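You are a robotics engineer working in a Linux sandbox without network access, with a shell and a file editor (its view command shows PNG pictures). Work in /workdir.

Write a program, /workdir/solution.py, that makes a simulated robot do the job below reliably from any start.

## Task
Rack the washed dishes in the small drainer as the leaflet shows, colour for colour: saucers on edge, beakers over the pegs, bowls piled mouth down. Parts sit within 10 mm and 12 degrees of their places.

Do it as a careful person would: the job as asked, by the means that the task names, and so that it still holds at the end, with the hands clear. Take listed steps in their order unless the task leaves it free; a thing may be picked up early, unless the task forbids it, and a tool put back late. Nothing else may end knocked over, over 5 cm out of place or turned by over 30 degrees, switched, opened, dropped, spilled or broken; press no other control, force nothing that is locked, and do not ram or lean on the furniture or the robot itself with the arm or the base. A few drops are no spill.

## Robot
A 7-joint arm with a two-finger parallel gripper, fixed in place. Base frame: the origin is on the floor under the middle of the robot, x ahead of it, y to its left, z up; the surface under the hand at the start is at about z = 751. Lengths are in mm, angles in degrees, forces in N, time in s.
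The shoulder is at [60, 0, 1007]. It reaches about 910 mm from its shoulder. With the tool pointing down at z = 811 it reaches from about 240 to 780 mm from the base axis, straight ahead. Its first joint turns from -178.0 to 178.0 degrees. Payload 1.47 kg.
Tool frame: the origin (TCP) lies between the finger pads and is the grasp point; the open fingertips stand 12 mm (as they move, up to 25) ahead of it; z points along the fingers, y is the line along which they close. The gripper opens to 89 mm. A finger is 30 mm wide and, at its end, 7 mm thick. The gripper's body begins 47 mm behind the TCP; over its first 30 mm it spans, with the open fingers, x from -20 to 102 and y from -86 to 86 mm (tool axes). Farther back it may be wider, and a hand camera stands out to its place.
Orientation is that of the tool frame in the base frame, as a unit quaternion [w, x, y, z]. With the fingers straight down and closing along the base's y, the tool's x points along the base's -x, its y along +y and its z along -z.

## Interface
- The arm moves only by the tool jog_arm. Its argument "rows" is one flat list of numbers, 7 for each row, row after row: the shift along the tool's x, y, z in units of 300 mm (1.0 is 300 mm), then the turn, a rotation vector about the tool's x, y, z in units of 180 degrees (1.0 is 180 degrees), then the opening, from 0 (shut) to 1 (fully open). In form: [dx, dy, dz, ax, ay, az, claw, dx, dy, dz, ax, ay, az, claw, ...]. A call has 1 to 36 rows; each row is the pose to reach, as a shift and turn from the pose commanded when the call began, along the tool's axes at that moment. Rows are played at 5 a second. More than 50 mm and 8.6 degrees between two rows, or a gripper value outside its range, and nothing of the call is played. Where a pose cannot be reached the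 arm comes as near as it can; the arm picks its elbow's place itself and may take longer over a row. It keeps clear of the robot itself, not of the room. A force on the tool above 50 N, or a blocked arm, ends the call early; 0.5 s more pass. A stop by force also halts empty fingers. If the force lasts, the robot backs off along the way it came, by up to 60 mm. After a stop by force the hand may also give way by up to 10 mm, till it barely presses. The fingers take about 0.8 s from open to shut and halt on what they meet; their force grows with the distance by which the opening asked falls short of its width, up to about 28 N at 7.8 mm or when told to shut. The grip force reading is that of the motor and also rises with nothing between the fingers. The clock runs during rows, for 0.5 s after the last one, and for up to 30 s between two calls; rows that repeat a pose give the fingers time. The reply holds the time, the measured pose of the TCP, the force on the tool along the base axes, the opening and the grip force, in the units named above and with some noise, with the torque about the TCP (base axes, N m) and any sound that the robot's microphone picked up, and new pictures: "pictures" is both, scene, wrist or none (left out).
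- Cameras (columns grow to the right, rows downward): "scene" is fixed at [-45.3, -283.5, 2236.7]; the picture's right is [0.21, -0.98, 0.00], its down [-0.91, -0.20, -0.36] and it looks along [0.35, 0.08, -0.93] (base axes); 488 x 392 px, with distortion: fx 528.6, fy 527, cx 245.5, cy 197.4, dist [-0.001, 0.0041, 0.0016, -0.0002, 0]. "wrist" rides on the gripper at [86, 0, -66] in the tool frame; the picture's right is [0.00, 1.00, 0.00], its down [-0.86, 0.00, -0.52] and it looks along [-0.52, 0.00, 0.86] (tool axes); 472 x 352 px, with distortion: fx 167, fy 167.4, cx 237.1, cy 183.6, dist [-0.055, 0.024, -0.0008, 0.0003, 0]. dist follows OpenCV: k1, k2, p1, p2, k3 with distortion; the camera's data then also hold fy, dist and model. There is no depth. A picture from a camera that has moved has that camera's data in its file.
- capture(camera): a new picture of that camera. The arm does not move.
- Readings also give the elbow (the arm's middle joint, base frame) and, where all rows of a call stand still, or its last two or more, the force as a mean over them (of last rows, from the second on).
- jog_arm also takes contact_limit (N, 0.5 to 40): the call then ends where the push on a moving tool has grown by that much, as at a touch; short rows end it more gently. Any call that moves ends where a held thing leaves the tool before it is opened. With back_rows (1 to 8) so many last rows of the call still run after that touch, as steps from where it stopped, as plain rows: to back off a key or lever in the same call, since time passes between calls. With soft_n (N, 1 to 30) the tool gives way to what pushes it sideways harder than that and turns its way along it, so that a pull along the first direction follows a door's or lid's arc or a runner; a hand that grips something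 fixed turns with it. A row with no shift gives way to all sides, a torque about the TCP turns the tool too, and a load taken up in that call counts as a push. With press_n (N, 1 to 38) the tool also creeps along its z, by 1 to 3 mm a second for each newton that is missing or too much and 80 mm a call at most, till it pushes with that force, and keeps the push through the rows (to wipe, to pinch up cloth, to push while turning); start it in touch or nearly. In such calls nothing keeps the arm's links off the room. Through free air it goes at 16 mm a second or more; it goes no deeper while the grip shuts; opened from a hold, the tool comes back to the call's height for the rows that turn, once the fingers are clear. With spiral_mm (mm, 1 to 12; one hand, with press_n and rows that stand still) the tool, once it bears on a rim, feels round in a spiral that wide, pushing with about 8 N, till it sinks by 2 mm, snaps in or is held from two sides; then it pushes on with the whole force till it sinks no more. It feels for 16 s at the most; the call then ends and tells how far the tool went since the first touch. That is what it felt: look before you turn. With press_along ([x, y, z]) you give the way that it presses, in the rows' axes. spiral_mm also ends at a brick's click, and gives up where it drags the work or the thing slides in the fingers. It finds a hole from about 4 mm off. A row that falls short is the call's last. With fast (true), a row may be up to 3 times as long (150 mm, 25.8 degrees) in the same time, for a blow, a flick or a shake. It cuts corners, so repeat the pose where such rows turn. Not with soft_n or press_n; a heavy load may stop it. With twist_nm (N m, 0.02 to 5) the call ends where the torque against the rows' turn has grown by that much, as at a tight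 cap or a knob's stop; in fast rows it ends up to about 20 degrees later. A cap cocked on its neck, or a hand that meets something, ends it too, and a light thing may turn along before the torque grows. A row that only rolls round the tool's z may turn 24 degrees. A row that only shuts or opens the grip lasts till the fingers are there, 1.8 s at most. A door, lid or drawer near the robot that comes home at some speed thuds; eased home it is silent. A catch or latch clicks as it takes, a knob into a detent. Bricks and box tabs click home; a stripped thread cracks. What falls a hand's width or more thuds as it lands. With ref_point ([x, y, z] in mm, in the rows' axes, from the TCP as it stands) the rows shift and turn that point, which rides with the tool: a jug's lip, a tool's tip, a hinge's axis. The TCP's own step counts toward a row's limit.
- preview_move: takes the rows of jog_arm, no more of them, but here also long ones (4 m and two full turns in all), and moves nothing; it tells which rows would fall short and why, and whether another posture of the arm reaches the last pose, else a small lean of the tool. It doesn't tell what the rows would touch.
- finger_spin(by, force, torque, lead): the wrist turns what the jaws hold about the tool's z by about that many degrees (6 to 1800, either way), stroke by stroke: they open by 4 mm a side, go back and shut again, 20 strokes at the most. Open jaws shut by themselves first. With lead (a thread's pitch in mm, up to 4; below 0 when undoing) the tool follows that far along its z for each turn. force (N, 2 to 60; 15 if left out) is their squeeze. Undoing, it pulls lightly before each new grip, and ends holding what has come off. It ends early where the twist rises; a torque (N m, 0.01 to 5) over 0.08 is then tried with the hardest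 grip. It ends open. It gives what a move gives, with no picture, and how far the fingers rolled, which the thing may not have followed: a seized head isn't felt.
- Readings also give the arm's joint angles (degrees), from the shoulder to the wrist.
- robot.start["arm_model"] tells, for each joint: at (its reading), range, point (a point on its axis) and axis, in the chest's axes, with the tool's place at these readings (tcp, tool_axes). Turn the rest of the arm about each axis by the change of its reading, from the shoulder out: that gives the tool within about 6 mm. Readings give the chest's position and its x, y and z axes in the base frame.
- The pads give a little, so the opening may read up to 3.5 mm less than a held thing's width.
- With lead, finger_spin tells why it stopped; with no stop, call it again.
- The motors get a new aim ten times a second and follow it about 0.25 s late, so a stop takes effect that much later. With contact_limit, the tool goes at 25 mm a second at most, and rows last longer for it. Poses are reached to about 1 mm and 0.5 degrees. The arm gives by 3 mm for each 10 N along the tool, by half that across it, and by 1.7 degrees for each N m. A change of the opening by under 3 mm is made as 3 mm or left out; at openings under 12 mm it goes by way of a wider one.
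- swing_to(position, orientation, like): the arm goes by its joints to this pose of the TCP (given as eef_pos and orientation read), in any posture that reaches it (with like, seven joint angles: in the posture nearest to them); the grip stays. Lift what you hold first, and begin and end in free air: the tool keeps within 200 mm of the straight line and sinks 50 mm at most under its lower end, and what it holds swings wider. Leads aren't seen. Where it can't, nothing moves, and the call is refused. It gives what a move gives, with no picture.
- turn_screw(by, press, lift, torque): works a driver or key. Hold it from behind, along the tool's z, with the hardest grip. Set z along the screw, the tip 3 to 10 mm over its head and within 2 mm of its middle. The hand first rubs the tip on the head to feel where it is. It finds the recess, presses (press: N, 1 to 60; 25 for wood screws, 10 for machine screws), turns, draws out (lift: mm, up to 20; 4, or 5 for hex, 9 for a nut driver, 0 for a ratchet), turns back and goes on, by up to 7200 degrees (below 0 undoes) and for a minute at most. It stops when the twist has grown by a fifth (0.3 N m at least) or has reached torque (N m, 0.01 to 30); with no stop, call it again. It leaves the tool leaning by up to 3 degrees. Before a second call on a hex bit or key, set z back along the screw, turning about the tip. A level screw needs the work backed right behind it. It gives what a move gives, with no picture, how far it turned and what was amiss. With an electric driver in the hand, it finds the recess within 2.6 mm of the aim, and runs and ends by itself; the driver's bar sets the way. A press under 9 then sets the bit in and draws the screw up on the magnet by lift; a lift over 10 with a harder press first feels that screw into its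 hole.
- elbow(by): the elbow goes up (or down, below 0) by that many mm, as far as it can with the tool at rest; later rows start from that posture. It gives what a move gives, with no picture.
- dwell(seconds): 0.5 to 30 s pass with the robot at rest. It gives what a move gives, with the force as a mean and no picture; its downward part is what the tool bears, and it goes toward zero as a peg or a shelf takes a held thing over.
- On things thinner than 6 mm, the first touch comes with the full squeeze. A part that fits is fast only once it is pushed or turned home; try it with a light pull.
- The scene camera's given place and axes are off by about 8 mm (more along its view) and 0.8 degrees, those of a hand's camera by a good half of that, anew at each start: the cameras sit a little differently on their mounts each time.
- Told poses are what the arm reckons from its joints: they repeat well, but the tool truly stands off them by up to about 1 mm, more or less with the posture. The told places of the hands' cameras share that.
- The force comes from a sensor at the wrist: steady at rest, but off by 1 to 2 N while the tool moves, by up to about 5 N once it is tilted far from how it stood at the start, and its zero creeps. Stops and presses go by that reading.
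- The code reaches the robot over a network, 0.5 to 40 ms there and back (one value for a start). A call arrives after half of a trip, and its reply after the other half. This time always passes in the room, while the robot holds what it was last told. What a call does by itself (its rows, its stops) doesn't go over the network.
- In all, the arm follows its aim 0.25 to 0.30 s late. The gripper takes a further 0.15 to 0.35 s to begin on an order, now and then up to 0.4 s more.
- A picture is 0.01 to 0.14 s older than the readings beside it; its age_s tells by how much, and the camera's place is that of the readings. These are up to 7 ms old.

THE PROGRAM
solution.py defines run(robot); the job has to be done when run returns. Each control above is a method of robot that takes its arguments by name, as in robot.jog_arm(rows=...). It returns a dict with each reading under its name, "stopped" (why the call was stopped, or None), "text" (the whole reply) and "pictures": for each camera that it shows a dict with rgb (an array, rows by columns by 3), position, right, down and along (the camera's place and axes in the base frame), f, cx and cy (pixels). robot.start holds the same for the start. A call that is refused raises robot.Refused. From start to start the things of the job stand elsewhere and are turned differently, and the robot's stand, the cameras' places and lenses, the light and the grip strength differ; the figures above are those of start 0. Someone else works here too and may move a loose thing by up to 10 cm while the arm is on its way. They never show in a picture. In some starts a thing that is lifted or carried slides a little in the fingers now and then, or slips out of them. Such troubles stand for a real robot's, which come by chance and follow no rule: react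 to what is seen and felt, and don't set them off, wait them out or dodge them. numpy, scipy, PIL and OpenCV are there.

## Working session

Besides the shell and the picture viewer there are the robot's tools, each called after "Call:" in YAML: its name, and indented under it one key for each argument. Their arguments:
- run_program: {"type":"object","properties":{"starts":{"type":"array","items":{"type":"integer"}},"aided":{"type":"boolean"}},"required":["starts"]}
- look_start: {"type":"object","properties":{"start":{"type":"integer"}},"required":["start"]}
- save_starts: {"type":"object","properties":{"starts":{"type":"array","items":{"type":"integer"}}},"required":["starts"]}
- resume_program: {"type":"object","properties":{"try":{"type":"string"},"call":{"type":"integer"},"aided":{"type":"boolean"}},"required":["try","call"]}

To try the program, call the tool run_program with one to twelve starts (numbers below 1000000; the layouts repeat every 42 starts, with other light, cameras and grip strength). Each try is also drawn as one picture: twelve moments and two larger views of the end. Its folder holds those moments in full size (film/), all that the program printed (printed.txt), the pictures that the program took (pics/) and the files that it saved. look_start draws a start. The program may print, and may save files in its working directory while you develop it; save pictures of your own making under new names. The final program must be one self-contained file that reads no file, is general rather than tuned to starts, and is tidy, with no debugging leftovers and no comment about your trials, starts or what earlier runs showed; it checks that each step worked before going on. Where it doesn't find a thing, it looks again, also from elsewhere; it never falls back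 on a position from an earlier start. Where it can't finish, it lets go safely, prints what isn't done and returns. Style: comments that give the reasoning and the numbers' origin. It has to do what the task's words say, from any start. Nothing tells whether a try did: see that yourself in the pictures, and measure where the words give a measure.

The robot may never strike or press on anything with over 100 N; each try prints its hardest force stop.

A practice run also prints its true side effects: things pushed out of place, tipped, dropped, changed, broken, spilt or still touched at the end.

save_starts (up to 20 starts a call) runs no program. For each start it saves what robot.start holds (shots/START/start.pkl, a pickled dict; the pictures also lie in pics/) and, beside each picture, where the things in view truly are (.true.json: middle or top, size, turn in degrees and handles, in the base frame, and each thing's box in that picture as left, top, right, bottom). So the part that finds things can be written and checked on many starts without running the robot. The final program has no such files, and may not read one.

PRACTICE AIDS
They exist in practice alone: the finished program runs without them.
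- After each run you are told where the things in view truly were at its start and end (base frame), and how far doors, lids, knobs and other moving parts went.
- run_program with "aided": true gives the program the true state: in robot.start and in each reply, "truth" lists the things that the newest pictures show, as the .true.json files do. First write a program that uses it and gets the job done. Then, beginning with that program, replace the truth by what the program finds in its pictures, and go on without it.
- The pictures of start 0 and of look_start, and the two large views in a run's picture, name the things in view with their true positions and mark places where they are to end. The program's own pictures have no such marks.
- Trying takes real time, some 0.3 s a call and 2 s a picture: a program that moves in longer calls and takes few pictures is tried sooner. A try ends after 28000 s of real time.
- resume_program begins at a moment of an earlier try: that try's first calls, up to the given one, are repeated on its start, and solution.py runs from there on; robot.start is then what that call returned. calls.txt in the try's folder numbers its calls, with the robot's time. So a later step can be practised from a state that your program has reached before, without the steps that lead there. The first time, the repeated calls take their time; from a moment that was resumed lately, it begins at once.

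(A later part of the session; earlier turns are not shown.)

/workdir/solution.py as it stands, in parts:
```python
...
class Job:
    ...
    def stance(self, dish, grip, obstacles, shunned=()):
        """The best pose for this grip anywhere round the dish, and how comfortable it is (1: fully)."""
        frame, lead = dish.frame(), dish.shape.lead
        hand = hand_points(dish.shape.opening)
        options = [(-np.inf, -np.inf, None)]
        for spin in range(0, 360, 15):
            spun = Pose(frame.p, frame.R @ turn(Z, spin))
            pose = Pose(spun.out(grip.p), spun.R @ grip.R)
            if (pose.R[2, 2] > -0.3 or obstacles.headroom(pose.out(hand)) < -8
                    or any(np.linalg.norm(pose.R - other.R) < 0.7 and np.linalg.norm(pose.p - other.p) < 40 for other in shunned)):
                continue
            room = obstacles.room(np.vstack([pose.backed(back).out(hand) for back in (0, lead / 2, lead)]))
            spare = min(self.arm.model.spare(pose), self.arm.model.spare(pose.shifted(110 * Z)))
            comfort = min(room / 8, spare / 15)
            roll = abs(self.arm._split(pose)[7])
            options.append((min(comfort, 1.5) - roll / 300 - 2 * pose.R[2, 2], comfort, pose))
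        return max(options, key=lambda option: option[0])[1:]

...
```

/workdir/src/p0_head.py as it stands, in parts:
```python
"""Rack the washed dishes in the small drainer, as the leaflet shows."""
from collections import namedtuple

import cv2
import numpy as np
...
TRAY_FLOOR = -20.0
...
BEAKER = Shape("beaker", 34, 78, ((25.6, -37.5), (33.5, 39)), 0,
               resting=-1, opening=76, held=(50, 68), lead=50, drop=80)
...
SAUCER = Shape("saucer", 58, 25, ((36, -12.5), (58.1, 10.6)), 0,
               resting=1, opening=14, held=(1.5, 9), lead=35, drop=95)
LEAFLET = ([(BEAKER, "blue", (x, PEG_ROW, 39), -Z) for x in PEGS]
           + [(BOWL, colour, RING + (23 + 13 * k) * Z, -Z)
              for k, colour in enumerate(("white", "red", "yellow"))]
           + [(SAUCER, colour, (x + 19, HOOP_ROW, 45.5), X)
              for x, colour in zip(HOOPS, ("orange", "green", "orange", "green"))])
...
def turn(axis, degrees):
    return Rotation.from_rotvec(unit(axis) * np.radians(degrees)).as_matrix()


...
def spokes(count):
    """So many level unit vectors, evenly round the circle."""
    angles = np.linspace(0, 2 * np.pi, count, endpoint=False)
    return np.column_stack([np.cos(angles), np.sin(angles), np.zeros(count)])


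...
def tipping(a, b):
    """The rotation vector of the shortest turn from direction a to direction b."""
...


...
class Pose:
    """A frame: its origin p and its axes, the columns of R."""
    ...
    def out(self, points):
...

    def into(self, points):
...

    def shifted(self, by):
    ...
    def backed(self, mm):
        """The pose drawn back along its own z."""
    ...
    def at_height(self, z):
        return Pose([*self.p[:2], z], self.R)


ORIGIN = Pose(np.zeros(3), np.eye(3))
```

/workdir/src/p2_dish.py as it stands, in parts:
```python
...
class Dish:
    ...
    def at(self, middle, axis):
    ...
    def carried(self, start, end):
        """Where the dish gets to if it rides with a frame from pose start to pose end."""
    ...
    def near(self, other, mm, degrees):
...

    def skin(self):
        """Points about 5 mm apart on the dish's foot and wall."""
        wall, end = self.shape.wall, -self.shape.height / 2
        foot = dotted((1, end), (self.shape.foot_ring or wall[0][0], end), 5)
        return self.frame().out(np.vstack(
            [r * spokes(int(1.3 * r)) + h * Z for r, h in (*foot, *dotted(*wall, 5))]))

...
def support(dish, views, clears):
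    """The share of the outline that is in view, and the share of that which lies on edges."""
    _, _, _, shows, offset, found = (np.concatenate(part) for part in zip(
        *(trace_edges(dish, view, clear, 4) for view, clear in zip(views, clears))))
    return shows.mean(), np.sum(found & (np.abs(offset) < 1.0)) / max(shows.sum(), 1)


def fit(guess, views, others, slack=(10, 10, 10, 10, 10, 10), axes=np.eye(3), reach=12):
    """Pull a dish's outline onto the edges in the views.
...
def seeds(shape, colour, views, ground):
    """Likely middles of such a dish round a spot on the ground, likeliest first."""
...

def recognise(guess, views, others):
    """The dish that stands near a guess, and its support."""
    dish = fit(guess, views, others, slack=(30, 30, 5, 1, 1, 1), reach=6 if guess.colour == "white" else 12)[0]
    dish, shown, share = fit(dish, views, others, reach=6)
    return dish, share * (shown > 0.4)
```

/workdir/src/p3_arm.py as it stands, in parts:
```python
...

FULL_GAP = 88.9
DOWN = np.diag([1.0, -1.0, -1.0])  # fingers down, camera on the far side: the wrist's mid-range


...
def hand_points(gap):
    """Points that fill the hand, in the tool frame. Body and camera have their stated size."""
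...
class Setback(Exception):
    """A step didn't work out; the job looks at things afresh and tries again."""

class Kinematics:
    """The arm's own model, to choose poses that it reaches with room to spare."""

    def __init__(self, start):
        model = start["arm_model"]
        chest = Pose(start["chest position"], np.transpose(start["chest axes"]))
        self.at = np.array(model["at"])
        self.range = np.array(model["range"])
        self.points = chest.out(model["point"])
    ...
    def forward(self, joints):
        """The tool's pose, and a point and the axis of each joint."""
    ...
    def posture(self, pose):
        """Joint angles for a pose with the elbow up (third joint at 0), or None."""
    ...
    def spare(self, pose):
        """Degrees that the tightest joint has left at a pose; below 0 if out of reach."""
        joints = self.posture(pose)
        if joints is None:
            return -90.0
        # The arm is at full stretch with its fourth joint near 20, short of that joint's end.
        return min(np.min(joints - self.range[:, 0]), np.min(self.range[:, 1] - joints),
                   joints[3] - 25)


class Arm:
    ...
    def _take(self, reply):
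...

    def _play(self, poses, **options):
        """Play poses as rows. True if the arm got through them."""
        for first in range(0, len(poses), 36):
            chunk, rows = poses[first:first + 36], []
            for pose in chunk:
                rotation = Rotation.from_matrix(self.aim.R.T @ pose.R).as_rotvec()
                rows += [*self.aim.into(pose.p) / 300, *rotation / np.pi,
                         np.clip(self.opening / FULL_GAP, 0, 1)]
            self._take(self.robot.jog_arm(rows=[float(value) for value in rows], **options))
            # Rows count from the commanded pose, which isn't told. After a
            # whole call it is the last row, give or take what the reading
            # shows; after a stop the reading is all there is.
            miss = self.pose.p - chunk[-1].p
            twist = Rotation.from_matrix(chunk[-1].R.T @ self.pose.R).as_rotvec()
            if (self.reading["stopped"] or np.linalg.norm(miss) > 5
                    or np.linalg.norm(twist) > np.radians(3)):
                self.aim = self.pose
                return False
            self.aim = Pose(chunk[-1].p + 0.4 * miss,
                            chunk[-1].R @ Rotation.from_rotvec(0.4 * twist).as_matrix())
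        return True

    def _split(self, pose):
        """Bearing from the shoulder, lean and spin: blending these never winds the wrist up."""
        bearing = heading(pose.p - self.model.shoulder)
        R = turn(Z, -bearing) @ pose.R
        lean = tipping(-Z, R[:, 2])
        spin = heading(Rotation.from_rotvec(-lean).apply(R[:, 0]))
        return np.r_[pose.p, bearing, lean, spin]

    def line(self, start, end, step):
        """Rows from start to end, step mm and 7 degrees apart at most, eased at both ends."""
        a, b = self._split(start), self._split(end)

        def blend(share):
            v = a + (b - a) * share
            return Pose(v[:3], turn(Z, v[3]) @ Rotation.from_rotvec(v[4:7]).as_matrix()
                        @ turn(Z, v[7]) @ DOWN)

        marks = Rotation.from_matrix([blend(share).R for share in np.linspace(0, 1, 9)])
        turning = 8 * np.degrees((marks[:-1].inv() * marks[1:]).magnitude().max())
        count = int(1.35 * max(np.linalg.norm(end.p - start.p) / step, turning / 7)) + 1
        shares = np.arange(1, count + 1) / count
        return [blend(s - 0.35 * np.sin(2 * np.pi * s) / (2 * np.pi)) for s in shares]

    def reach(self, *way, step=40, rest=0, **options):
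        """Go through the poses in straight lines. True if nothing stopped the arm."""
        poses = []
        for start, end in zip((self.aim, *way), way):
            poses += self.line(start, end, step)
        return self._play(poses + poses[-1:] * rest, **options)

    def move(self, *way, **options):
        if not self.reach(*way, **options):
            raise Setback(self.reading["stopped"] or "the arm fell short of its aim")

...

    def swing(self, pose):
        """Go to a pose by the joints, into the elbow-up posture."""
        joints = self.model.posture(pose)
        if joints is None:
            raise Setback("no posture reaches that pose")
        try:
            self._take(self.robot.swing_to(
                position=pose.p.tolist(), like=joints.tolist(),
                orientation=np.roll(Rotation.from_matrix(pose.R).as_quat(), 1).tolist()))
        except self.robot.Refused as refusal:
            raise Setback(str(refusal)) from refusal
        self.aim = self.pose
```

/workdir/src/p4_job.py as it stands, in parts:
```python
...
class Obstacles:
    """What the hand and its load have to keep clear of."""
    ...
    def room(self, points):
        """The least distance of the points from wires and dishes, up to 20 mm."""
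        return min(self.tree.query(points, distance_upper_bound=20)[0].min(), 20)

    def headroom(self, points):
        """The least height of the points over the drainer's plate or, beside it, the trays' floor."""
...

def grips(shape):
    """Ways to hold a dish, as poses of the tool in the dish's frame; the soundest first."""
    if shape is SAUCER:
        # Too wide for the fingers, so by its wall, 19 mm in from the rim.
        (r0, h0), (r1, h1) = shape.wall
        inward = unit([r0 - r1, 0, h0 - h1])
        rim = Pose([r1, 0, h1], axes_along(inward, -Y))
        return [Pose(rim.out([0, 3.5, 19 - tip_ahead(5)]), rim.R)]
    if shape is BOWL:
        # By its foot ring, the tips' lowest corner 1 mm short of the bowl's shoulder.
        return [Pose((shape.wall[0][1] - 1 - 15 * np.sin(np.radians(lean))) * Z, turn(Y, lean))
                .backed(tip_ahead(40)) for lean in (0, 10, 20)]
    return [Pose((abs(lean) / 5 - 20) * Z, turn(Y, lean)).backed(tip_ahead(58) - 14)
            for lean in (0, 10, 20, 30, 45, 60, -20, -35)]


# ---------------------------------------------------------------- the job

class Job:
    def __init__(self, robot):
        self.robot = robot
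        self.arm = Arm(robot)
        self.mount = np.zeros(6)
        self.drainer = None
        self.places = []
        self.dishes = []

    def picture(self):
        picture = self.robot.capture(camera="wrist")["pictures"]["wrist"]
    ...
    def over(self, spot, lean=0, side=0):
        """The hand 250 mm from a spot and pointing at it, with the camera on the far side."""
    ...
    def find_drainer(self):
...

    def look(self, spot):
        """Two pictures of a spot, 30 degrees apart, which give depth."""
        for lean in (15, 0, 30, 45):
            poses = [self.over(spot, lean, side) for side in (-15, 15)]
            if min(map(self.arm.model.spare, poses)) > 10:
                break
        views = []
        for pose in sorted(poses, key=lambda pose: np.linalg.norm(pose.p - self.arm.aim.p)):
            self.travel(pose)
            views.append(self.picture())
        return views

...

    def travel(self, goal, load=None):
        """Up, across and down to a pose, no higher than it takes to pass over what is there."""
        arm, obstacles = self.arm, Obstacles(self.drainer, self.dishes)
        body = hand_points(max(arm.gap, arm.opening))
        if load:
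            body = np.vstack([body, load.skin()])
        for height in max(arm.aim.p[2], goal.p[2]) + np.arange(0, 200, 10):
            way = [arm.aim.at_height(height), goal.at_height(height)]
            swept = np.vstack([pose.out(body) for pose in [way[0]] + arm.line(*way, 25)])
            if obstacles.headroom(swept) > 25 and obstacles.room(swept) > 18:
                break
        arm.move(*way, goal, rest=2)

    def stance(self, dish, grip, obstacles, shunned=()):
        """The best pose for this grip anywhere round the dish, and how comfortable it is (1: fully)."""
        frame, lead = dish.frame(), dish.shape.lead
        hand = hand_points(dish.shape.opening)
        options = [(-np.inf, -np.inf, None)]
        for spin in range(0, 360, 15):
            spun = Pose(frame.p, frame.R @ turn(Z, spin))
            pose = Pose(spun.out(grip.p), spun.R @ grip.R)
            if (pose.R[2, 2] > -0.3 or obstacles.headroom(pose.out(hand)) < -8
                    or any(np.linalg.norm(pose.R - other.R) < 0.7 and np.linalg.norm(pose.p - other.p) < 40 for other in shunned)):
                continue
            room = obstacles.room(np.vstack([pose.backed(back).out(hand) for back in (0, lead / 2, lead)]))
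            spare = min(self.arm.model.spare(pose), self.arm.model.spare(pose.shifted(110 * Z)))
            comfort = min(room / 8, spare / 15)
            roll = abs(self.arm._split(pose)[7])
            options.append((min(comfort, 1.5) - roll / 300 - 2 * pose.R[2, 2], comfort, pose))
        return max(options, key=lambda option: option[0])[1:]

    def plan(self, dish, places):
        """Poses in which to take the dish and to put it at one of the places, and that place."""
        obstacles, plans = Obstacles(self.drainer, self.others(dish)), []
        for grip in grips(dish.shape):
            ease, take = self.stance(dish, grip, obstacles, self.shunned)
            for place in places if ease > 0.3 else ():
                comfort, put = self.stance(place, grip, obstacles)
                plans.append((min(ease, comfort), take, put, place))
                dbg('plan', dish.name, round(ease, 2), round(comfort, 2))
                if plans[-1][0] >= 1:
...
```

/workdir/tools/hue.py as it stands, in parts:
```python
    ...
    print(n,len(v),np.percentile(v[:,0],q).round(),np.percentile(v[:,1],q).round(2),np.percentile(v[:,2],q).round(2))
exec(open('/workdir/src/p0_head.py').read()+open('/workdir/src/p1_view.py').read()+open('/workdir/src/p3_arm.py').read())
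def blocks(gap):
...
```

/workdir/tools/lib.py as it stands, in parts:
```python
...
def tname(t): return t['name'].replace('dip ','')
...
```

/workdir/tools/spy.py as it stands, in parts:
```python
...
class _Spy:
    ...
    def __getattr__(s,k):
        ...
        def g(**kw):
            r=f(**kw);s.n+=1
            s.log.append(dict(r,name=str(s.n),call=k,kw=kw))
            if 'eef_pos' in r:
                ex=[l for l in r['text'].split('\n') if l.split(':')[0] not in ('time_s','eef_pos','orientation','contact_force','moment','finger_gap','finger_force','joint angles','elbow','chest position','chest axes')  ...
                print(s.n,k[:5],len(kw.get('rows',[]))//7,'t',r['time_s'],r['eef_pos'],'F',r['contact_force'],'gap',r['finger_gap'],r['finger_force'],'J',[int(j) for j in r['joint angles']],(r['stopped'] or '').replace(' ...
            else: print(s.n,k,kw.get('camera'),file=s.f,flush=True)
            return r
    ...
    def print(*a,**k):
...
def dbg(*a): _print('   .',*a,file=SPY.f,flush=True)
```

```bash
cd /workdir && python - <<'E'
s=open('src/p2_dish.py').read()
s=s.replace("    def skin(self):","    @cached_property\n    def skin(self):").replace(".skin()",".skin")
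s=s.replace('''    _, _, _, shows, offset, found = (''','''    _, _, pixel, shows, offset, found = (''').replace("np.sum(found & (np.abs(offset) < 1.0)) / max(shows.sum(), 1)","np.sum(found & (np.abs(offset) < np.maximum(1, 1.5 / pixel))) / max(shows.sum(), 1)")
a=s.index('def recognise')
s=s[:a]+'''def recognise(guess, views, others):
    """The dish that lies about as guessed, and the share of its outline that bears this out."""
    reach = 6 if guess.colour == "white" else 12
    dish = fit(guess, views, others, slack=(30, 30, 10, 1, 1, 1), reach=reach)[0]
    dish, shown, share = fit(dish, views, others, reach=6)
    return dish, share * (shown > 0.4)


def tumbled(dish):
    """The dish every way up, about 45 degrees apart, where it is and lying on top of something."""
    axes = [Z, -Z] + [spoke + slope * Z for spoke in spokes(8) for slope in (-1.2, 0, 1.2)]
    return [dish.at(dish.middle + rise * Z, axis) for rise in (0, 50) for axis in axes]
'''
open('src/p2_dish.py','w').write(s)
s=open('src/p0_head.py').read()
s=s.replace("from collections import namedtuple\n","from collections import namedtuple\nfrom functools import cached_property\n")
open('src/p0_head.py','w').write(s)

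s=open('src/p3_arm.py').read()
s=s.replace('''                   joints[3] - 25)''','''                   joints[3] - 25, 120 - joints[0])''')
s=s.replace('''        # The arm is at full stretch with its fourth joint near 20, short of that joint's end.
''','''        # Short of the joints' own ends, the arm is at full stretch with its fourth
        # joint near 20, and up against the camera's mast with its first near 120.
''')
a=s.index('    def _play');b=s.index('            # Rows count from')
s=s[:a]+'''    def _rows(self, poses):
        rows = []
        for pose in poses:
            rotation = Rotation.from_matrix(self.aim.R.T @ pose.R).as_rotvec()
            rows += [*self.aim.into(pose.p) / 300, *rotation / np.pi, min(self.opening / FULL_GAP, 1)]
        return [float(value) for value in rows]

    def _play(self, poses, **options):
        """Play poses as rows. True if the arm got through them."""
        for first in range(0, len(poses), MAX_ROWS):
            chunk = poses[first:first + MAX_ROWS]
            self._take(self.robot.jog_arm(rows=self._rows(chunk), **options))
'''+s[b:]
s=s.replace("FULL_GAP = 88.9\n","FULL_GAP = 88.9\nMAX_ROWS = 36\n")
s=s.replace("def _split","def split").replace("self._split","self.split")
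a=s.index('    def reach');b=s.index('    def move')
s=s[:a]+'''    def _lines(self, way, step):
        return [pose for leg in zip((self.aim, *way), way) for pose in self.line(*leg, step)]

    def could_reach(self, *way):
        """Whether the arm would get through the poses, by the robot's own preview."""
        poses = self._lines(way, 40)
        thinned = poses[::-(len(poses) // MAX_ROWS + 1)][::-1]
        try:
            return "would fall short" not in self.robot.preview_move(rows=self._rows(thinned))["text"]
        except self.robot.Refused:
            return False

    def reach(self, *way, step=40, rest=0, **options):
        """Go through the poses in straight lines. True if nothing stopped the arm."""
        return self._play(self._lines(way, step) + [way[-1]] * rest, **options)

'''+s[b:]
s=s.replace('''    def swing(self''','''    def raise_elbow(self):
        """Left to itself, the elbow wanders sideways and down, toward things on the counter."""
        joints = self.model.posture(self.pose)
        if joints is not None:
            sag = self.model.forward(joints)[1][3, 2] - self.reading["elbow"][2]
            if sag > 15:
                self._take(self.robot.elbow(by=float(sag)))
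                self.aim = self.pose

    def swing(self''')
open('src/p3_arm.py','w').write(s)

s=open('src/p4_job.py').read()
head=s[:s.index('# ---------------------------------------------------------------- the job')].replace(".skin()",".skin")
head=head.replace('''        return min(self.tree.query(points, distance_upper_bound=20)[0].min(), 20)''','''        low = points[points[:, 2] < self.tree.maxes[2] + 20]
        return self.tree.query(low, distance_upper_bound=20)[0].min(initial=20)''')
head=head.replace('''

def grips''','''
    def way(self, arm, start, goal, body):
        """Up, across and down, as high as it takes for body (in the tool frame) to pass."""
        for height in min(start.p[2], goal.p[2]) + np.arange(0, 260, 10):
            across = [pose.at_height(max(pose.p[2], height)) for pose in (start, goal)]
            if all(self.headroom(swept) > 40 and self.room(swept) > 18 for swept in
                   (pose.out(body) for pose in across + arm.line(*across, 25))):
                break
        return across + [goal]


def grips''')
head+='''def stances(arm, dish, grip, obstacles):
    """(comfort, pose) for this grip all round the dish, the handiest first.

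    Comfort is 1 with 8 mm of room round the hand and 15 degrees left in every joint.
    """
    frame, lead, hand = dish.frame(), dish.shape.lead, hand_points(dish.shape.opening)
    options = []
    for spin in range(0, 360, 15):
        spun = Pose(frame.p, frame.R @ turn(Z, spin))
        pose = Pose(spun.out(grip.p), spun.R @ grip.R)
        if pose.R[2, 2] > -0.3 or obstacles.headroom(pose.out(hand)) < -8:
            continue
        room = min(obstacles.room(pose.backed(back).out(hand)) for back in (0, lead / 2, lead))
        spare = min(arm.model.spare(pose), arm.model.spare(pose.shifted(110 * Z)))
        comfort = min(room / 8, spare / 15)
        if comfort > 0.3:
            # With comfort enough, steep fingers and an unwound wrist decide.
            merit = min(comfort, 1.5) - 2 * pose.R[2, 2] - abs(arm.split(pose)[7]) / 300
            options.append((merit, comfort, pose))
    return [option[1:] for option in sorted(options, key=lambda option: -option[0])]


def plans(arm, dish, places, obstacles):
    """(pose to take the dish, pose to put it, place): the comfortable ones, then the tight ones."""
    tight = []
    for grip in grips(dish.shape):
        takes = stances(arm, dish, grip, obstacles)
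        for place in places if takes else ():
            for comfort, put in stances(arm, place, grip, obstacles)[:2]:
                for ease, take in takes:
                    if min(ease, comfort) >= 0.9:
                        yield take, put, place
                    else:
                        tight.append((min(ease, comfort), take, put, place))
    yield from (plan[1:] for plan in sorted(tight, key=lambda plan: -plan[0]))
'''
open('src/p4_plan.py','w').write(head)
job=s[s.index('# ---------------------------------------------------------------- the job'):s.index('    def look(self')]
job='\n\n'+job.replace("        self.dishes = []\n","        self.dishes = []\n        self.failed_grips = []\n")+'''    def travel(self, goal, load=None):
        self.arm.move(*self.way(self.arm.aim, goal, self.dishes, load), rest=2)

    def way(self, start, goal, dishes, load=None):
        body = hand_points(load.shape.opening if load else max(self.arm.gap, self.arm.opening))
        if load:
            body = np.vstack([body, load.skin])
        return Obstacles(self.drainer, dishes).way(self.arm, start, goal, body)

    def look(self, spot):
        """Two pictures of a spot, 30 degrees apart, which give depth."""
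        arm = self.arm
        pairs = ([self.over(spot, lean, aside + side) for side in (-15, 15)]
                 for aside in (0, -15, 15, -30, 30) for lean in (15, 0, 30, 45))
        for pair in pairs:
            pair.sort(key=lambda pose: np.linalg.norm(pose.p - arm.aim.p))
            if min(map(arm.model.spare, pair)) > 12 and arm.could_reach(*pair):
                break
        else:
            raise Setback("the camera can't be brought to where it has to look")
        views = []
        for pose in pair:
            self.travel(pose)
            views.append(self.picture())
            arm.raise_elbow()
        return views

    def others(self, dish):
        return [other for other in self.dishes if other is not dish]

    def missing(self, name):
        return sum(p.name == name for p in self.places) > sum(d.name == name for d in self.dishes)

    def survey(self, spot, any_way_up=False):
        """Look at a spot, and bring the list of the dishes round it up to date."""
        ground = np.array([*spot[:2], self.drainer.p[2] + TRAY_FLOOR])
        views = self.look(ground + 20 * Z)
        for dish in list(self.dishes):
            if np.linalg.norm(dish.middle - ground) < 220:
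                seen, shown, share = fit(dish, views, self.others(dish), slack=(5,) * 6, reach=5)
                dbg('track', dish.name, self.fmt(seen), round(shown, 2), round(share, 2)) if share < 0.7 and shown > 0.4 else None
                if shown > 0.4:  # what is hidden stays as it was last seen
                    self.dishes = self.others(dish) + ([self.settled(seen)] if share > 0.5 else [])
        for name, kind in {place.name: place for place in reversed(self.places)}.items():
            if self.missing(name):
                guesses = [kind.at(middle, kind.shape.resting * Z)
                           for middle in seeds(kind.shape, kind.colour, views, ground)]
                self.adopt(guesses, views, 0.75 if any_way_up else 0.55)
                for guess in [guess for guess in guesses if self.vacant(guess, 60)][:3]:
                    if any_way_up and self.missing(name):
                        self.adopt(tumbled(guess), views, 0.55)

    def vacant(self, dish, within):
        return not any(dish.near(other, within, 181) for other in self.dishes)

    def adopt(self, guesses, views, least):
        """Add to the list what the views bear out of these guesses."""
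        finds = [recognise(guess, views, self.dishes) for guess in guesses if self.vacant(guess, 40)]
        for dish, share in sorted(finds, key=lambda find: -find[1]):
            if (share > least and self.missing(dish.name) and self.vacant(dish, 40)
                    and self.drainer.into(dish.middle)[1] < 300
                    and Obstacles(self.drainer, []).headroom(dish.skin) > -16):
                self.dishes.append(self.settled(dish))
                dbg('found', dish.name, self.fmt(dish), round(share, 2))

    def fmt(self, dish):
        return self.drainer.into(dish.middle).round(1).tolist(), (dish.axis @ self.drainer.R).round(2).tolist()

    def settled(self, dish):
        """A dish that is seen as good as flat on a tray stands exactly so."""
        height = self.drainer.p[2] + TRAY_FLOOR + dish.shape.height / 2
        flat = dish.at([*dish.middle[:2], height], dish.shape.resting * Z)
        return flat if dish.near(flat, 4, 6) else dish

    def take_stock(self, any_way_up=False):
        """Look round the drainer until every dish is accounted for."""
        spots = [(-330, 30), (330, 30), (0, 0), (330, 230), (0, 220), (-330, 230), (560, 30), (-560, 30)]
        for spot in spots:
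            if len(self.dishes) < len(self.places):
                with noted():
                    self.survey(self.drainer.out([*spot, 0]), any_way_up)

    def holding(self, shape):
        return self.arm.opening == 0 and shape.held[0] < self.arm.gap < shape.held[1]

    def plan(self, dish, places):
        """The first plan that hasn't failed before and that the arm can follow all the way."""
        shape, others = dish.shape, self.others(dish)
        fresh = (plan for plan in plans(self.arm, dish, places, Obstacles(self.drainer, others))
                 if not any(plan[0].near(failed, 40, 25) for failed in self.failed_grips))
        for take, put, place in islice(fresh, 30):
            load = dish.carried(take, ORIGIN)
            if self.arm.could_reach(*self.way(self.arm.aim, take.backed(shape.lead), self.dishes), take,
                                    *self.way(take, put.shifted(shape.drop * Z), others, load), put):
                return take, put, place
            dbg('no way')
        raise Setback(f"the hand can't get at the {dish.name} as it lies")

    def pick(self, dish, take):
        """Grip the dish. Gives it in the tool's frame."""
        arm, shape = self.arm, dish.shape
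        arm.opening = shape.opening
        self.travel(take.backed(shape.lead))
        seen, shown, share = fit(dish, [self.picture()], self.others(dish), slack=(5, 5, 0.3, 0.3, 0.3, 0.3), reach=6)
        dbg('hover', (seen.middle - dish.middle).round(1), round(shown, 2), round(share, 2))
        if share < 0.4 or not seen.near(dish, 3, 5):
            raise Setback(f"the {dish.name} isn't where it was")
        take = take.shifted(seen.middle - dish.middle)
        self.failed_grips.append(take)
        arm.reach(take.backed(shape.lead), take, contact_limit=5)
        if np.linalg.norm(arm.pose.p - take.p) > 5:
            arm.reach(take.backed(shape.lead), step=15)
            raise Setback(f"the fingers met something on their way to the {dish.name}")
        arm.grip(0)
        if not self.holding(shape):
            self.release(shape)
            raise Setback(f"the fingers missed the {dish.name}")
        self.failed_grips.pop()
        self.dishes = self.others(dish)
        return seen.carried(arm.pose, ORIGIN)

    def release(self, shape):
        self.arm.grip(shape.opening)
        self.arm.reach(self.arm.aim.backed(shape.lead), step=15)

    def look_in_hand(self, load):
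        """Where the load sits in the hand by now: it may slide and swivel between the pads."""
        if not self.holding(load.shape):
            raise Setback(f"the {load.name} has slipped out")
        tool = self.arm.pose
        seen, shown, share = fit(load.carried(ORIGIN, tool), [self.picture()], [],
                                 slack=(4, 2, 6, 2, 6, 2), axes=tool.R, reach=16)
        seen = seen.carried(tool, ORIGIN)
        dbg('in hand', (seen.middle - load.middle).round(1), np.degrees(tipping(load.axis, seen.axis)).round(1), round(shown, 2), round(share, 2))
        return seen if share > 0.5 else load

    def put(self, load, place, pose):
        """Lower the load into its place and let go of it."""
        arm, shape = self.arm, load.shape
        self.travel(pose.shifted(shape.drop * Z), load)
        for _ in range(3):
            load = self.look_in_hand(load)
            R = Rotation.from_rotvec(tipping(pose.R @ load.axis, place.axis)).as_matrix() @ pose.R
            pose = Pose(place.middle - R @ load.middle - 2 * place.axis * (shape is SAUCER), R)
            arm.move(pose.shifted((shape.drop - 10) * Z))
            arm.reach(pose.shifted(-8 * Z), contact_limit=4)
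            dbg('touch', (arm.pose.p - pose.p).round(1), arm.reading["contact_force"])
            load = self.look_in_hand(load)
            dish = load.carried(ORIGIN, arm.pose)
            if dish.near(place, 8, 10):
                arm.reach(arm.aim.shifted(-1.5 * Z))
                self.release(shape)
                self.dishes.append(dish)
                return
            arm.move(arm.aim.at_height(pose.p[2] + shape.drop), step=15, rest=2)
        raise Setback(f"the {load.name} doesn't go down into its place")

    def in_place(self, dish, place):
        return dish.near(place, 9, 11)

    def unfilled(self):
        return [place for place in self.places if not any(self.in_place(dish, place) for dish in self.dishes)]

    def loose(self, name):
        """The dish of this name that is out of place and nearest to the drainer."""
        dishes = [dish for dish in self.dishes
                  if dish.name == name and not any(self.in_place(dish, place) for place in self.places)]
        if not dishes:
            raise Setback(f"no loose {name} is in sight")
        return min(dishes, key=lambda dish: np.linalg.norm(dish.middle - self.drainer.p))

    def rack(self, place):
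        """Bring one dish to its place, and see how it stands there."""
        self.survey(self.loose(place.name).middle)
        dish = self.loose(place.name)
        pegs = [other for other in self.unfilled() if other.shape is BEAKER]
        take, put, place = self.plan(dish, pegs if place in pegs else [place])
        load = self.pick(dish, take)
        try:
            self.put(load, place, put)
        except Setback:
            self.arm.grip(0)
            if self.holding(dish.shape):
                self.put(load, dish, take)
            raise
        self.survey(place.middle, any_way_up=True)
        dbg('PLACED', [(d.name, self.fmt(d)) for d in self.dishes if d.near(place, 30, 40)])

    def work(self):
        self.find_drainer()
        _pk.dump((self.drainer.p, self.drainer.R, self.mount), open('cal.pkl', 'wb'))
        self.take_stock()
        for place in self.places:
            for _ in range(5):
                if place not in self.unfilled():
                    break
                try:
                    self.rack(place)
                except Setback as setback:
                    print("Setback:", setback)
                    with noted():
                        self.survey(self.arm.pose.p, any_way_up=True)
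                    self.take_stock(any_way_up=True)
        print("not done:", [place.name for place in self.unfilled()])


def run(robot):
    Job(robot).work()
'''
open('src/p5_job.py','w').write(job)
import os;os.remove('src/p4_job.py')
s=open('src/p3_arm.py').read()
s=s.replace('''class Kinematics''','''@contextmanager
def noted():
    """Tell of a setback, and carry on."""
    try:
        yield
    except Setback as setback:
        print("Setback:", setback)


class Kinematics''')
open('src/p3_arm.py','w').write(s)
s=open('src/p0_head.py').read()
s=s.replace("from functools import cached_property\n","from contextlib import contextmanager\nfrom functools import cached_property\nfrom itertools import islice\n")
open('src/p0_head.py','w').write(s)
s=open('tools/spy.py').read()
s=s.replace("else: print(s.n,k,kw.get('camera'),file","else: print(s.n,k,kw.get('camera') or r['text'][-150:],file")
open('tools/spy.py','w').write(s)
E
cat src/p*.py tools/spy.py > solution.py
```

```text
(no output)
```

Call:
run_program:
  starts: [9]
  aided: true

```text
start 9: the program ran to its end; ended at 423 s after 371 calls; force stops 0; side effects: none; picture: runs/013_start9/film.png
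truly, at the start (base frame, mm): small steel drainer middle [176.0, 432.0, 800.0], turned -31.0 degrees; orange saucer middle [-187.0, 609.0, 772.0], turned -30.0 degrees; green saucer middle [-66.0, 538.0, 772.0], turned 10.0 degrees; orange saucer middle [9.0, 665.0, 772.0], turned 50.0 degrees; green saucer middle [-112.0, 736.0, 772.0], turned 90.0 degrees; blue beaker middle [458.0, 428.0, 799.0], turned -31.0 degrees; blue beaker middle [533.0, 383.0, 799.0], turned -6.0 degrees; blue beaker middle [609.0, 338.0, 799.0], turned 19.0 degrees; blue beaker middle [558.0, 252.0, 799.0], turned 44.0 degrees; white dip bowl middle [425.0, 319.0, 783.0], turned -31.0 degrees; red dip bowl middle [361.0, 235.0, 783.0], turned -31.0 degrees; yellow dip bowl middle [479.0, 171.0, 783.0], turned -31.0 degrees; grey tray middle [-89.0, 637.0, 762.0], turned -30.0 degrees
truly, at the end (base frame, mm): small steel drainer middle [176.0, 432.0, 800.0], turned -31.0 degrees; orange saucer middle [-183.0, 567.0, 774.0], turned 26.0 degrees; green saucer middle [62.0, 433.0, 824.0], turned -120.0 degrees; orange saucer middle [30.0, 452.0, 824.0], turned 55.0 degrees; green saucer middle [-112.0, 736.0, 772.0], turned 90.0 degrees; blue beaker middle [93.0, 546.0, 819.0], turned -1.0 degrees; blue beaker middle [168.0, 502.0, 819.0], turned 54.0 degrees; blue beaker middle [315.0, 415.0, 819.0], turned 18.0 degrees; blue beaker middle [241.0, 458.0, 819.0], turned 105.0 degrees; grey tray middle [-89.0, 637.0, 762.0], turned -30.0 degrees; sponge middle [-339.0, 824.0, 772.0]; pink plate middle [-201.0, 940.0, 773.0], turned -30.0 degrees; fork middle [-427.0, 772.0, 767.0], turned -22.0 degrees; fork middle [-466.0, 725.0, 767.0], turned -35.0 degrees; drainer leaflet middle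 [106.0, 1017.0, 881.0], turned -29.0 degrees
Setback: stopped in row 7: the arm was blocked (arm near the robot's body); the commanded pose is now the measured one
Setback: the fingers missed the orange saucer
Setback: the camera can't be brought to where it has to look
Setback: the camera can't be brought to where it has to look
Setback: the camera can't be brought to where it has to look
Setback: the camera can't be brought to where it has to look
Setback: the camera can't be brought to where it has to look
Setback: the camera can't be brought to where it has to look
Setback: the camera can't be brought to where it has to look
Setback: the camera can't be brought to where it has to look
Setback: the camera can't be brought to where it has to look
Setback: the camera can't be brought to where it has to look
Setback: the camera can't be brought to where it has to look
Setback: the camera can't be brought to where it has to look
Setback: the camera can't be brought to where it has to look
Setback: the camera can't be brought to where it has to look
Setback: the camera can't be brought to where it has to look
Setback: the camera can't be brought to where it has to look
Setback: the camera can't be brought to where it has to look
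Setback: the camera can't be brought to where it has to look
Setback: the camera can't be brought to where it has to look
not done: ['orange saucer', 'green saucer']
```

```bash
cd /workdir && n=$(grep -n "Setback" runs/013_start9/trace.txt | head -1 | cut -d: -f1); sed -n "$((n-14)),$((n+42))p" runs/013_start9/trace.txt | grep -v capture | cut -c1-210; grep -c elbow runs/013_start9/trace.txt
```

```text
6 jog_a 6 t 7.8 [186.4, 417.2, 907.5] F [0.1, -0.1, -0.2] gap 88.7 0.1 J [63, -13, 11, 149, -8, 23, 22] 
8 jog_a 16 t 11.9 [185.9, 417.6, 907.2] F [-0.2, 0.0, 0.1] gap 88.7 0.2 J [56, -2, 16, 129, 1, 52, 86] 
10 jog_a 16 t 15.9 [186.4, 417.6, 907.0] F [-0.7, 0.5, -0.2] gap 88.7 0.1 J [53, -2, 9, 132, 31, 52, -16] 
12 jog_a 11 t 19.0 [185.7, 417.8, 907.5] F [0.4, -0.2, 0.4] gap 88.7 0.1 J [62, 5, 22, 121, -26, 66, 38] 
14 jog_a 16 t 23.1 [185.6, 417.3, 907.5] F [-0.1, 0.0, 0.0] gap 88.7 0.0 J [54, -2, 18, 130, 0, 52, -60] 
16 preview_move every row is in reach
17 jog_a 17 t 27.4 [-6.5, 465.4, 951.0] F [-1.0, 0.7, -0.4] gap 88.7 0.1 J [91, -14, 8, 147, 85, 15, -75] 
19 jog_a 10 t 31.4 [-68.6, 451.1, 954.4] F [0.1, 0.2, 0.2] gap 88.7 0.2 J [76, -17, 31, 158, 1, -7, 3] stopped in row 7: the arm was blocked (arm near the robot's body); the commanded pose is now the measured o
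   # Setback: stopped in row 7: the arm was blocked (arm near the robot's body); the commanded pose is now the measured one
20 preview_move every row is in reach
21 jog_a 21 t 36.2 [386.3, 306.0, 1011.5] F [0.1, -0.3, 0.7] gap 88.7 0.1 J [29, -14, 19, 128, -15, 55, 20]  stops so far: 1
23 jog_a 10 t 38.8 [457.6, 202.3, 1012.4] F [-0.3, 0.3, -0.3] gap 88.7 0.1 J [27, -14, -7, 128, 19, 55, -23]  stops so far: 1
   . found yellow bowl ([393.6, -70.2, 4.5], [0.0, 0.01, -1.0]) 0.94
   . found red bowl ([259.8, -75.7, 3.9], [-0.0, -0.0, -1.0]) 0.9
   . found white bowl ([272.3, 30.2, 3.8], [0.0, 0.01, -1.0]) 0.81
   . found blue beaker ([420.1, 39.6, 18.2], [-0.0, -0.0, -1.0]) 1.0
   . found blue beaker ([244.6, 139.6, 18.8], [-0.01, 0.01, -1.0]) 0.99
   . found blue beaker ([420.2, 139.3, 18.2], [0.0, 0.01, -1.0]) 0.97
   . found blue beaker ([332.4, 139.4, 18.2], [0.0, 0.01, -1.0]) 0.95
25 preview_move every row is in reach
26 jog_a 14 t 43.0 [219.2, 353.7, 1012.8] F [-0.9, 0.7, -0.2] gap 88.7 0.0 J [47, -25, 7, 137, 25, 61, -30]  stops so far: 1
28 jog_a 10 t 45.7 [99.0, 386.4, 1012.5] F [-0.1, -0.1, 0.1] gap 88.7 0.1 J [47, -34, 39, 138, 5, 55, 4]  stops so far: 1
30 elbow 0 t 46.9 [98.9, 386.4, 1012.6] F [0.0, 0.1, 0.1] gap 88.7 0.1 J [72, -27, 18, 138, -11, 56, 18]  stops so far: 1
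   . found green saucer ([-261.2, -33.5, -6.3], [0.01, -0.0, 1.0]) 0.98
   . found orange saucer ([-261.9, 114.3, -6.8], [0.01, -0.01, 1.0]) 1.0
31 preview_move every row is in reach
32 jog_a 18 t 51.4 [486.8, 464.9, 1012.5] F [0.2, -0.1, -0.1] gap 88.7 0.1 J [52, 21, 0, 86, -19, 61, 16]  stops so far: 1
34 jog_a 10 t 54.0 [570.5, 372.4, 1013.0] F [-0.7, 0.3, -0.5] gap 88.7 0.3 J [27, 21, 4, 86, 17, 61, -16]  stops so far: 1
36 preview_move every row is in reach
37 jog_a 15 t 57.8 [323.8, 539.4, 1012.3] F [-0.6, 0.4, -0.3] gap 88.7 0.0 J [42, 15, 18, 95, 14, 57, -14]  stops so far: 1
39 jog_a 10 t 60.4 [207.1, 581.6, 1013.4] F [0.0, 0.3, 0.0] gap 88.7 0.0 J [65, 15, 18, 95, -26, 60, 22]  stops so far: 1
41 preview_move every row is in reach
42 jog_a 12 t 63.6 [72.2, 676.2, 988.5] F [-0.9, 0.5, -0.6] gap 88.7 0.1 J [57, 24, 33, 97, 7, 33, -10]  stops so far: 1
44 jog_a 10 t 66.2 [-39.4, 669.4, 989.5] F [-0.5, 0.0, -0.5] gap 88.7 0.2 J [89, 22, 14, 95, -37, 39, 28]  stops so far: 1
   . found green saucer ([-403.3, 114.8, -7.7], [0.03, -0.01, 1.0]) 0.99
   . found orange saucer ([-401.6, -32.6, -4.8], [0.01, 0.01, 1.0]) 1.0
46 preview_move every row is in reach
47 jog_a 21 t 71.5 [367.9, 423.2, 1013.0] F [-0.3, 0.1, 0.0] gap 88.7 0.0 J [61, 0, -1, 113, -21, 56, 21]  stops so far: 1
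49 jog_a 10 t 74.1 [459.3, 338.3, 1013.1] F [-0.5, 0.5, -0.2] gap 88.7 0.1 J [48, 0, -15, 113, 21, 56, -21]  stops so far: 1
6
```

```bash
cd /workdir && n=$(grep -n "missed" runs/013_start9/trace.txt | head -1 | cut -d: -f1); sed -n "$((n-12)),$((n+3))p" runs/013_start9/trace.txt | cut -c1-170; cat > tools/moves.py <<'E'
import sys
from lib import *
# when did things move while not held?
for run in sys.argv[1:]:
    L=pickle.load(open(f'/workdir/runs/{run}/log.pkl','rb'));D=Pose(*pickle.load(open(f'/workdir/runs/{run}/cal.pkl','rb'))[:2])
    a,b,name=int(os.environ['A']),int(os.environ['B']),os.environ['N']
    for i in range(a,b+1):
        r=L[i]
        if r['call']=='capture' or i==0: print(i,[(D.into(t['centre']).round().astype(int).tolist(),t.get('tilt')) for t in r['truth'] if name in t['name']])
E
```

```text
263 capture wrist
264 preview_move every row is in reach
265 jog_a 36 t 383.1 [-105.9, 629.2, 837.6] F [-1.0, 0.6, -0.1] gap 13.9 0.1 J [102, 54, -19, 65, 58, 84, 141]  stops so far: 1
266 jog_a 4 t 384.4 [-107.1, 629.9, 813.7] F [-1.1, 0.4, -0.4] gap 13.9 0.0 J [102, 57, -19, 64, 58, 83, 144]  stops so far: 1
267 capture wrist
   . hover [ 0.6 -0.2  0. ] 0.9 0.92
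268 jog_a 36 t 392.3 [-118.6, 626.4, 800.9] F [-1.2, 0.4, -0.6] gap 13.9 0.0 J [92, 56, 0, 66, 44, 75, -31]  stops so far: 1
269 jog_a 35 t 399.8 [-130.0, 623.5, 789.9] F [-1.2, 0.0, 0.4] gap 13.6 0.0 J [56, 84, 74, 68, -34, 68, -175]  stops so far: 1
270 jog_a 3 t 401.4 [-130.1, 623.5, 790.1] F [-1.1, 0.6, 0.0] gap 0.0 22.6 J [56, 84, 74, 68, -34, 68, -175]  stops so far: 1
271 jog_a 3 t 402.9 [-130.2, 623.5, 789.6] F [-2.1, 0.3, 0.9] gap 13.6 0.1 J [56, 84, 74, 68, -34, 68, -175]  stops so far: 1
272 jog_a 36 t 410.7 [-117.8, 626.7, 802.0] F [-1.2, 0.3, -0.5] gap 13.9 0.2 J [67, 63, 42, 69, 6, 65, -7]  stops so far: 1
273 jog_a 34 t 418.1 [-107.5, 629.7, 815.3] F [-1.1, 0.7, -0.3] gap 13.9 0.0 J [84, 55, 12, 66, 33, 72, 152]  stops so far: 1
   # Setback: the fingers missed the orange saucer
274 preview_move  row 19, 20, 21, 22 (row 19: the arm would meet the robot's body; short by 3.0 mm and 141.0 degrees; another posture of the arm reaches the last pose)
275 preview_move  19, 20, 21, 22, 23 (row 19: the arm would meet the robot's body; short by 3.0 mm and 127.0 degrees; another posture of the arm reaches the last pose)
276 preview_move 0, 21, 22, 23 (row 18: joint 7 at its end (1 is at the shoulder); short by 3.0 mm and 112.0 degrees; another posture of the arm reaches the last pose)
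```

```bash
cd /workdir && python - <<'E'
s=open('src/p3_arm.py').read()
s=s.replace("120 - joints[0])","2 * (118 - joints[0]))").replace("first near 120","first near 118")
s=s.replace('''        a, b = self.split(start), self.split(end)
''','''        a, b = self.split(start), self.split(end)
        if start.near(end, np.inf, 30):  # a small turn takes the short way, wound up or not
            b[7] += 360 * round((a[7] - b[7]) / 360)
''')
open('src/p3_arm.py','w').write(s)
s=open('src/p0_head.py').read()
s=s.replace('''        return Pose([*self.p[:2], z], self.R)
''','''        return Pose([*self.p[:2], z], self.R)

    def near(self, other, mm, degrees):
        twist = Rotation.from_matrix(self.R.T @ other.R).magnitude()
        return np.linalg.norm(self.p - other.p) < mm and np.degrees(twist) < degrees
''')
open('src/p0_head.py','w').write(s)
s=open('src/p4_plan.py').read()
s=s.replace('''        if pose.R[2, 2] > -0.3 or obstacles''','''        roll = abs(arm.split(pose)[7])
        if roll > 135 or pose.R[2, 2] > -0.3 or obstacles''').replace("abs(arm.split(pose)[7]) / 300","roll / 300")
open('src/p4_plan.py','w').write(s)
s=open('src/p5_job.py').read()
a=s.index("        pairs = (");b=s.index("        else:\n            raise Setback(\"the camera")
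s=s[:a]+'''        options = []
        for aside, lean in product((0, -15, 15, -30, 30), (15, 0, 30, 45)):
            pair = sorted((self.over(spot, lean, aside + side) for side in (-15, 15)),
                          key=lambda pose: np.linalg.norm(pose.p - arm.aim.p))
            spare = min(map(arm.model.spare, pair))
            if spare > 8:
                options.append((min(spare, 25) - (abs(aside) + abs(lean - 15)) / 3, pair))
        for _, pair in sorted(options, key=lambda option: -option[0]):
            if arm.could_reach(*self.way(arm.aim, pair[0], self.dishes), pair[1]):
                break
'''+s[b:]
open('src/p5_job.py','w').write(s)
E
sed -i 's/from itertools import islice/from itertools import islice, product/' src/p0_head.py
cat src/p*.py tools/spy.py > solution.py
cat > tools/rep.py <<'E'
import sys,re
from lib import *
# short report of aided runs: end errors by truth, odd lines of the trace
for run in sorted(sum([glob.glob(f'/workdir/runs/{a}*') for a in sys.argv[1:]],[]),key=os.path.getmtime):
    L=pickle.load(open(run+'/log.pkl','rb'));D=Pose(*pickle.load(open(run+'/cal.pkl','rb'))[:2]);o=[]
    T=[r for r in L if r['call']=='capture'][-1].get('truth') or []
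    for sh,c,m,ax in LEAFLET:
        c=[t for t in T if tname(t)==f'{c} {sh.name}']
        if not c: o.append('?');continue
        t=min(c,key=lambda t:np.linalg.norm(D.into(t['centre'])-m));o.append(f"{np.linalg.norm(D.into(t['centre'])-m):.0f}/{abs(t['tilt']-(90 if sh is SAUCER else 180))}")
    J=np.array([r['joint angles'] for r in L[2:] if 'joint angles' in r]);e=min(r['elbow'][2] for r in L[1:] if 'elbow' in r)
    print(os.path.basename(run),' '.join(o),'| elbow',round(e),'J1+3',round((J[:,0]+J[:,2]*np.cos(np.radians(J[:,1]))).max()))
    n=0
    for l in open(run+'/trace.txt'):
        if l[0]!=' ': n=l.split()[0]
        f=[float(x) for x in re.findall(r'-?\d+\.?\d*',l)];l=l.strip()
        if (l.startswith('# Set') or l.startswith('. track') and f[-1]<.6 or 'no way' in l or l.startswith('. found') and (f[-1]<.7 or int(n)>40) or l.startswith('. hover') and (f[-1]<.6 or np.hypot(*f[:2])>2)
            or l.startswith('. in hand') and (f[-1]<.6 or max(map(abs,f[:6]))>3) or l.startswith('. touch') and abs(f[2])>3): print('    ',n,l[:110])
E
```

```text
(no output)
```

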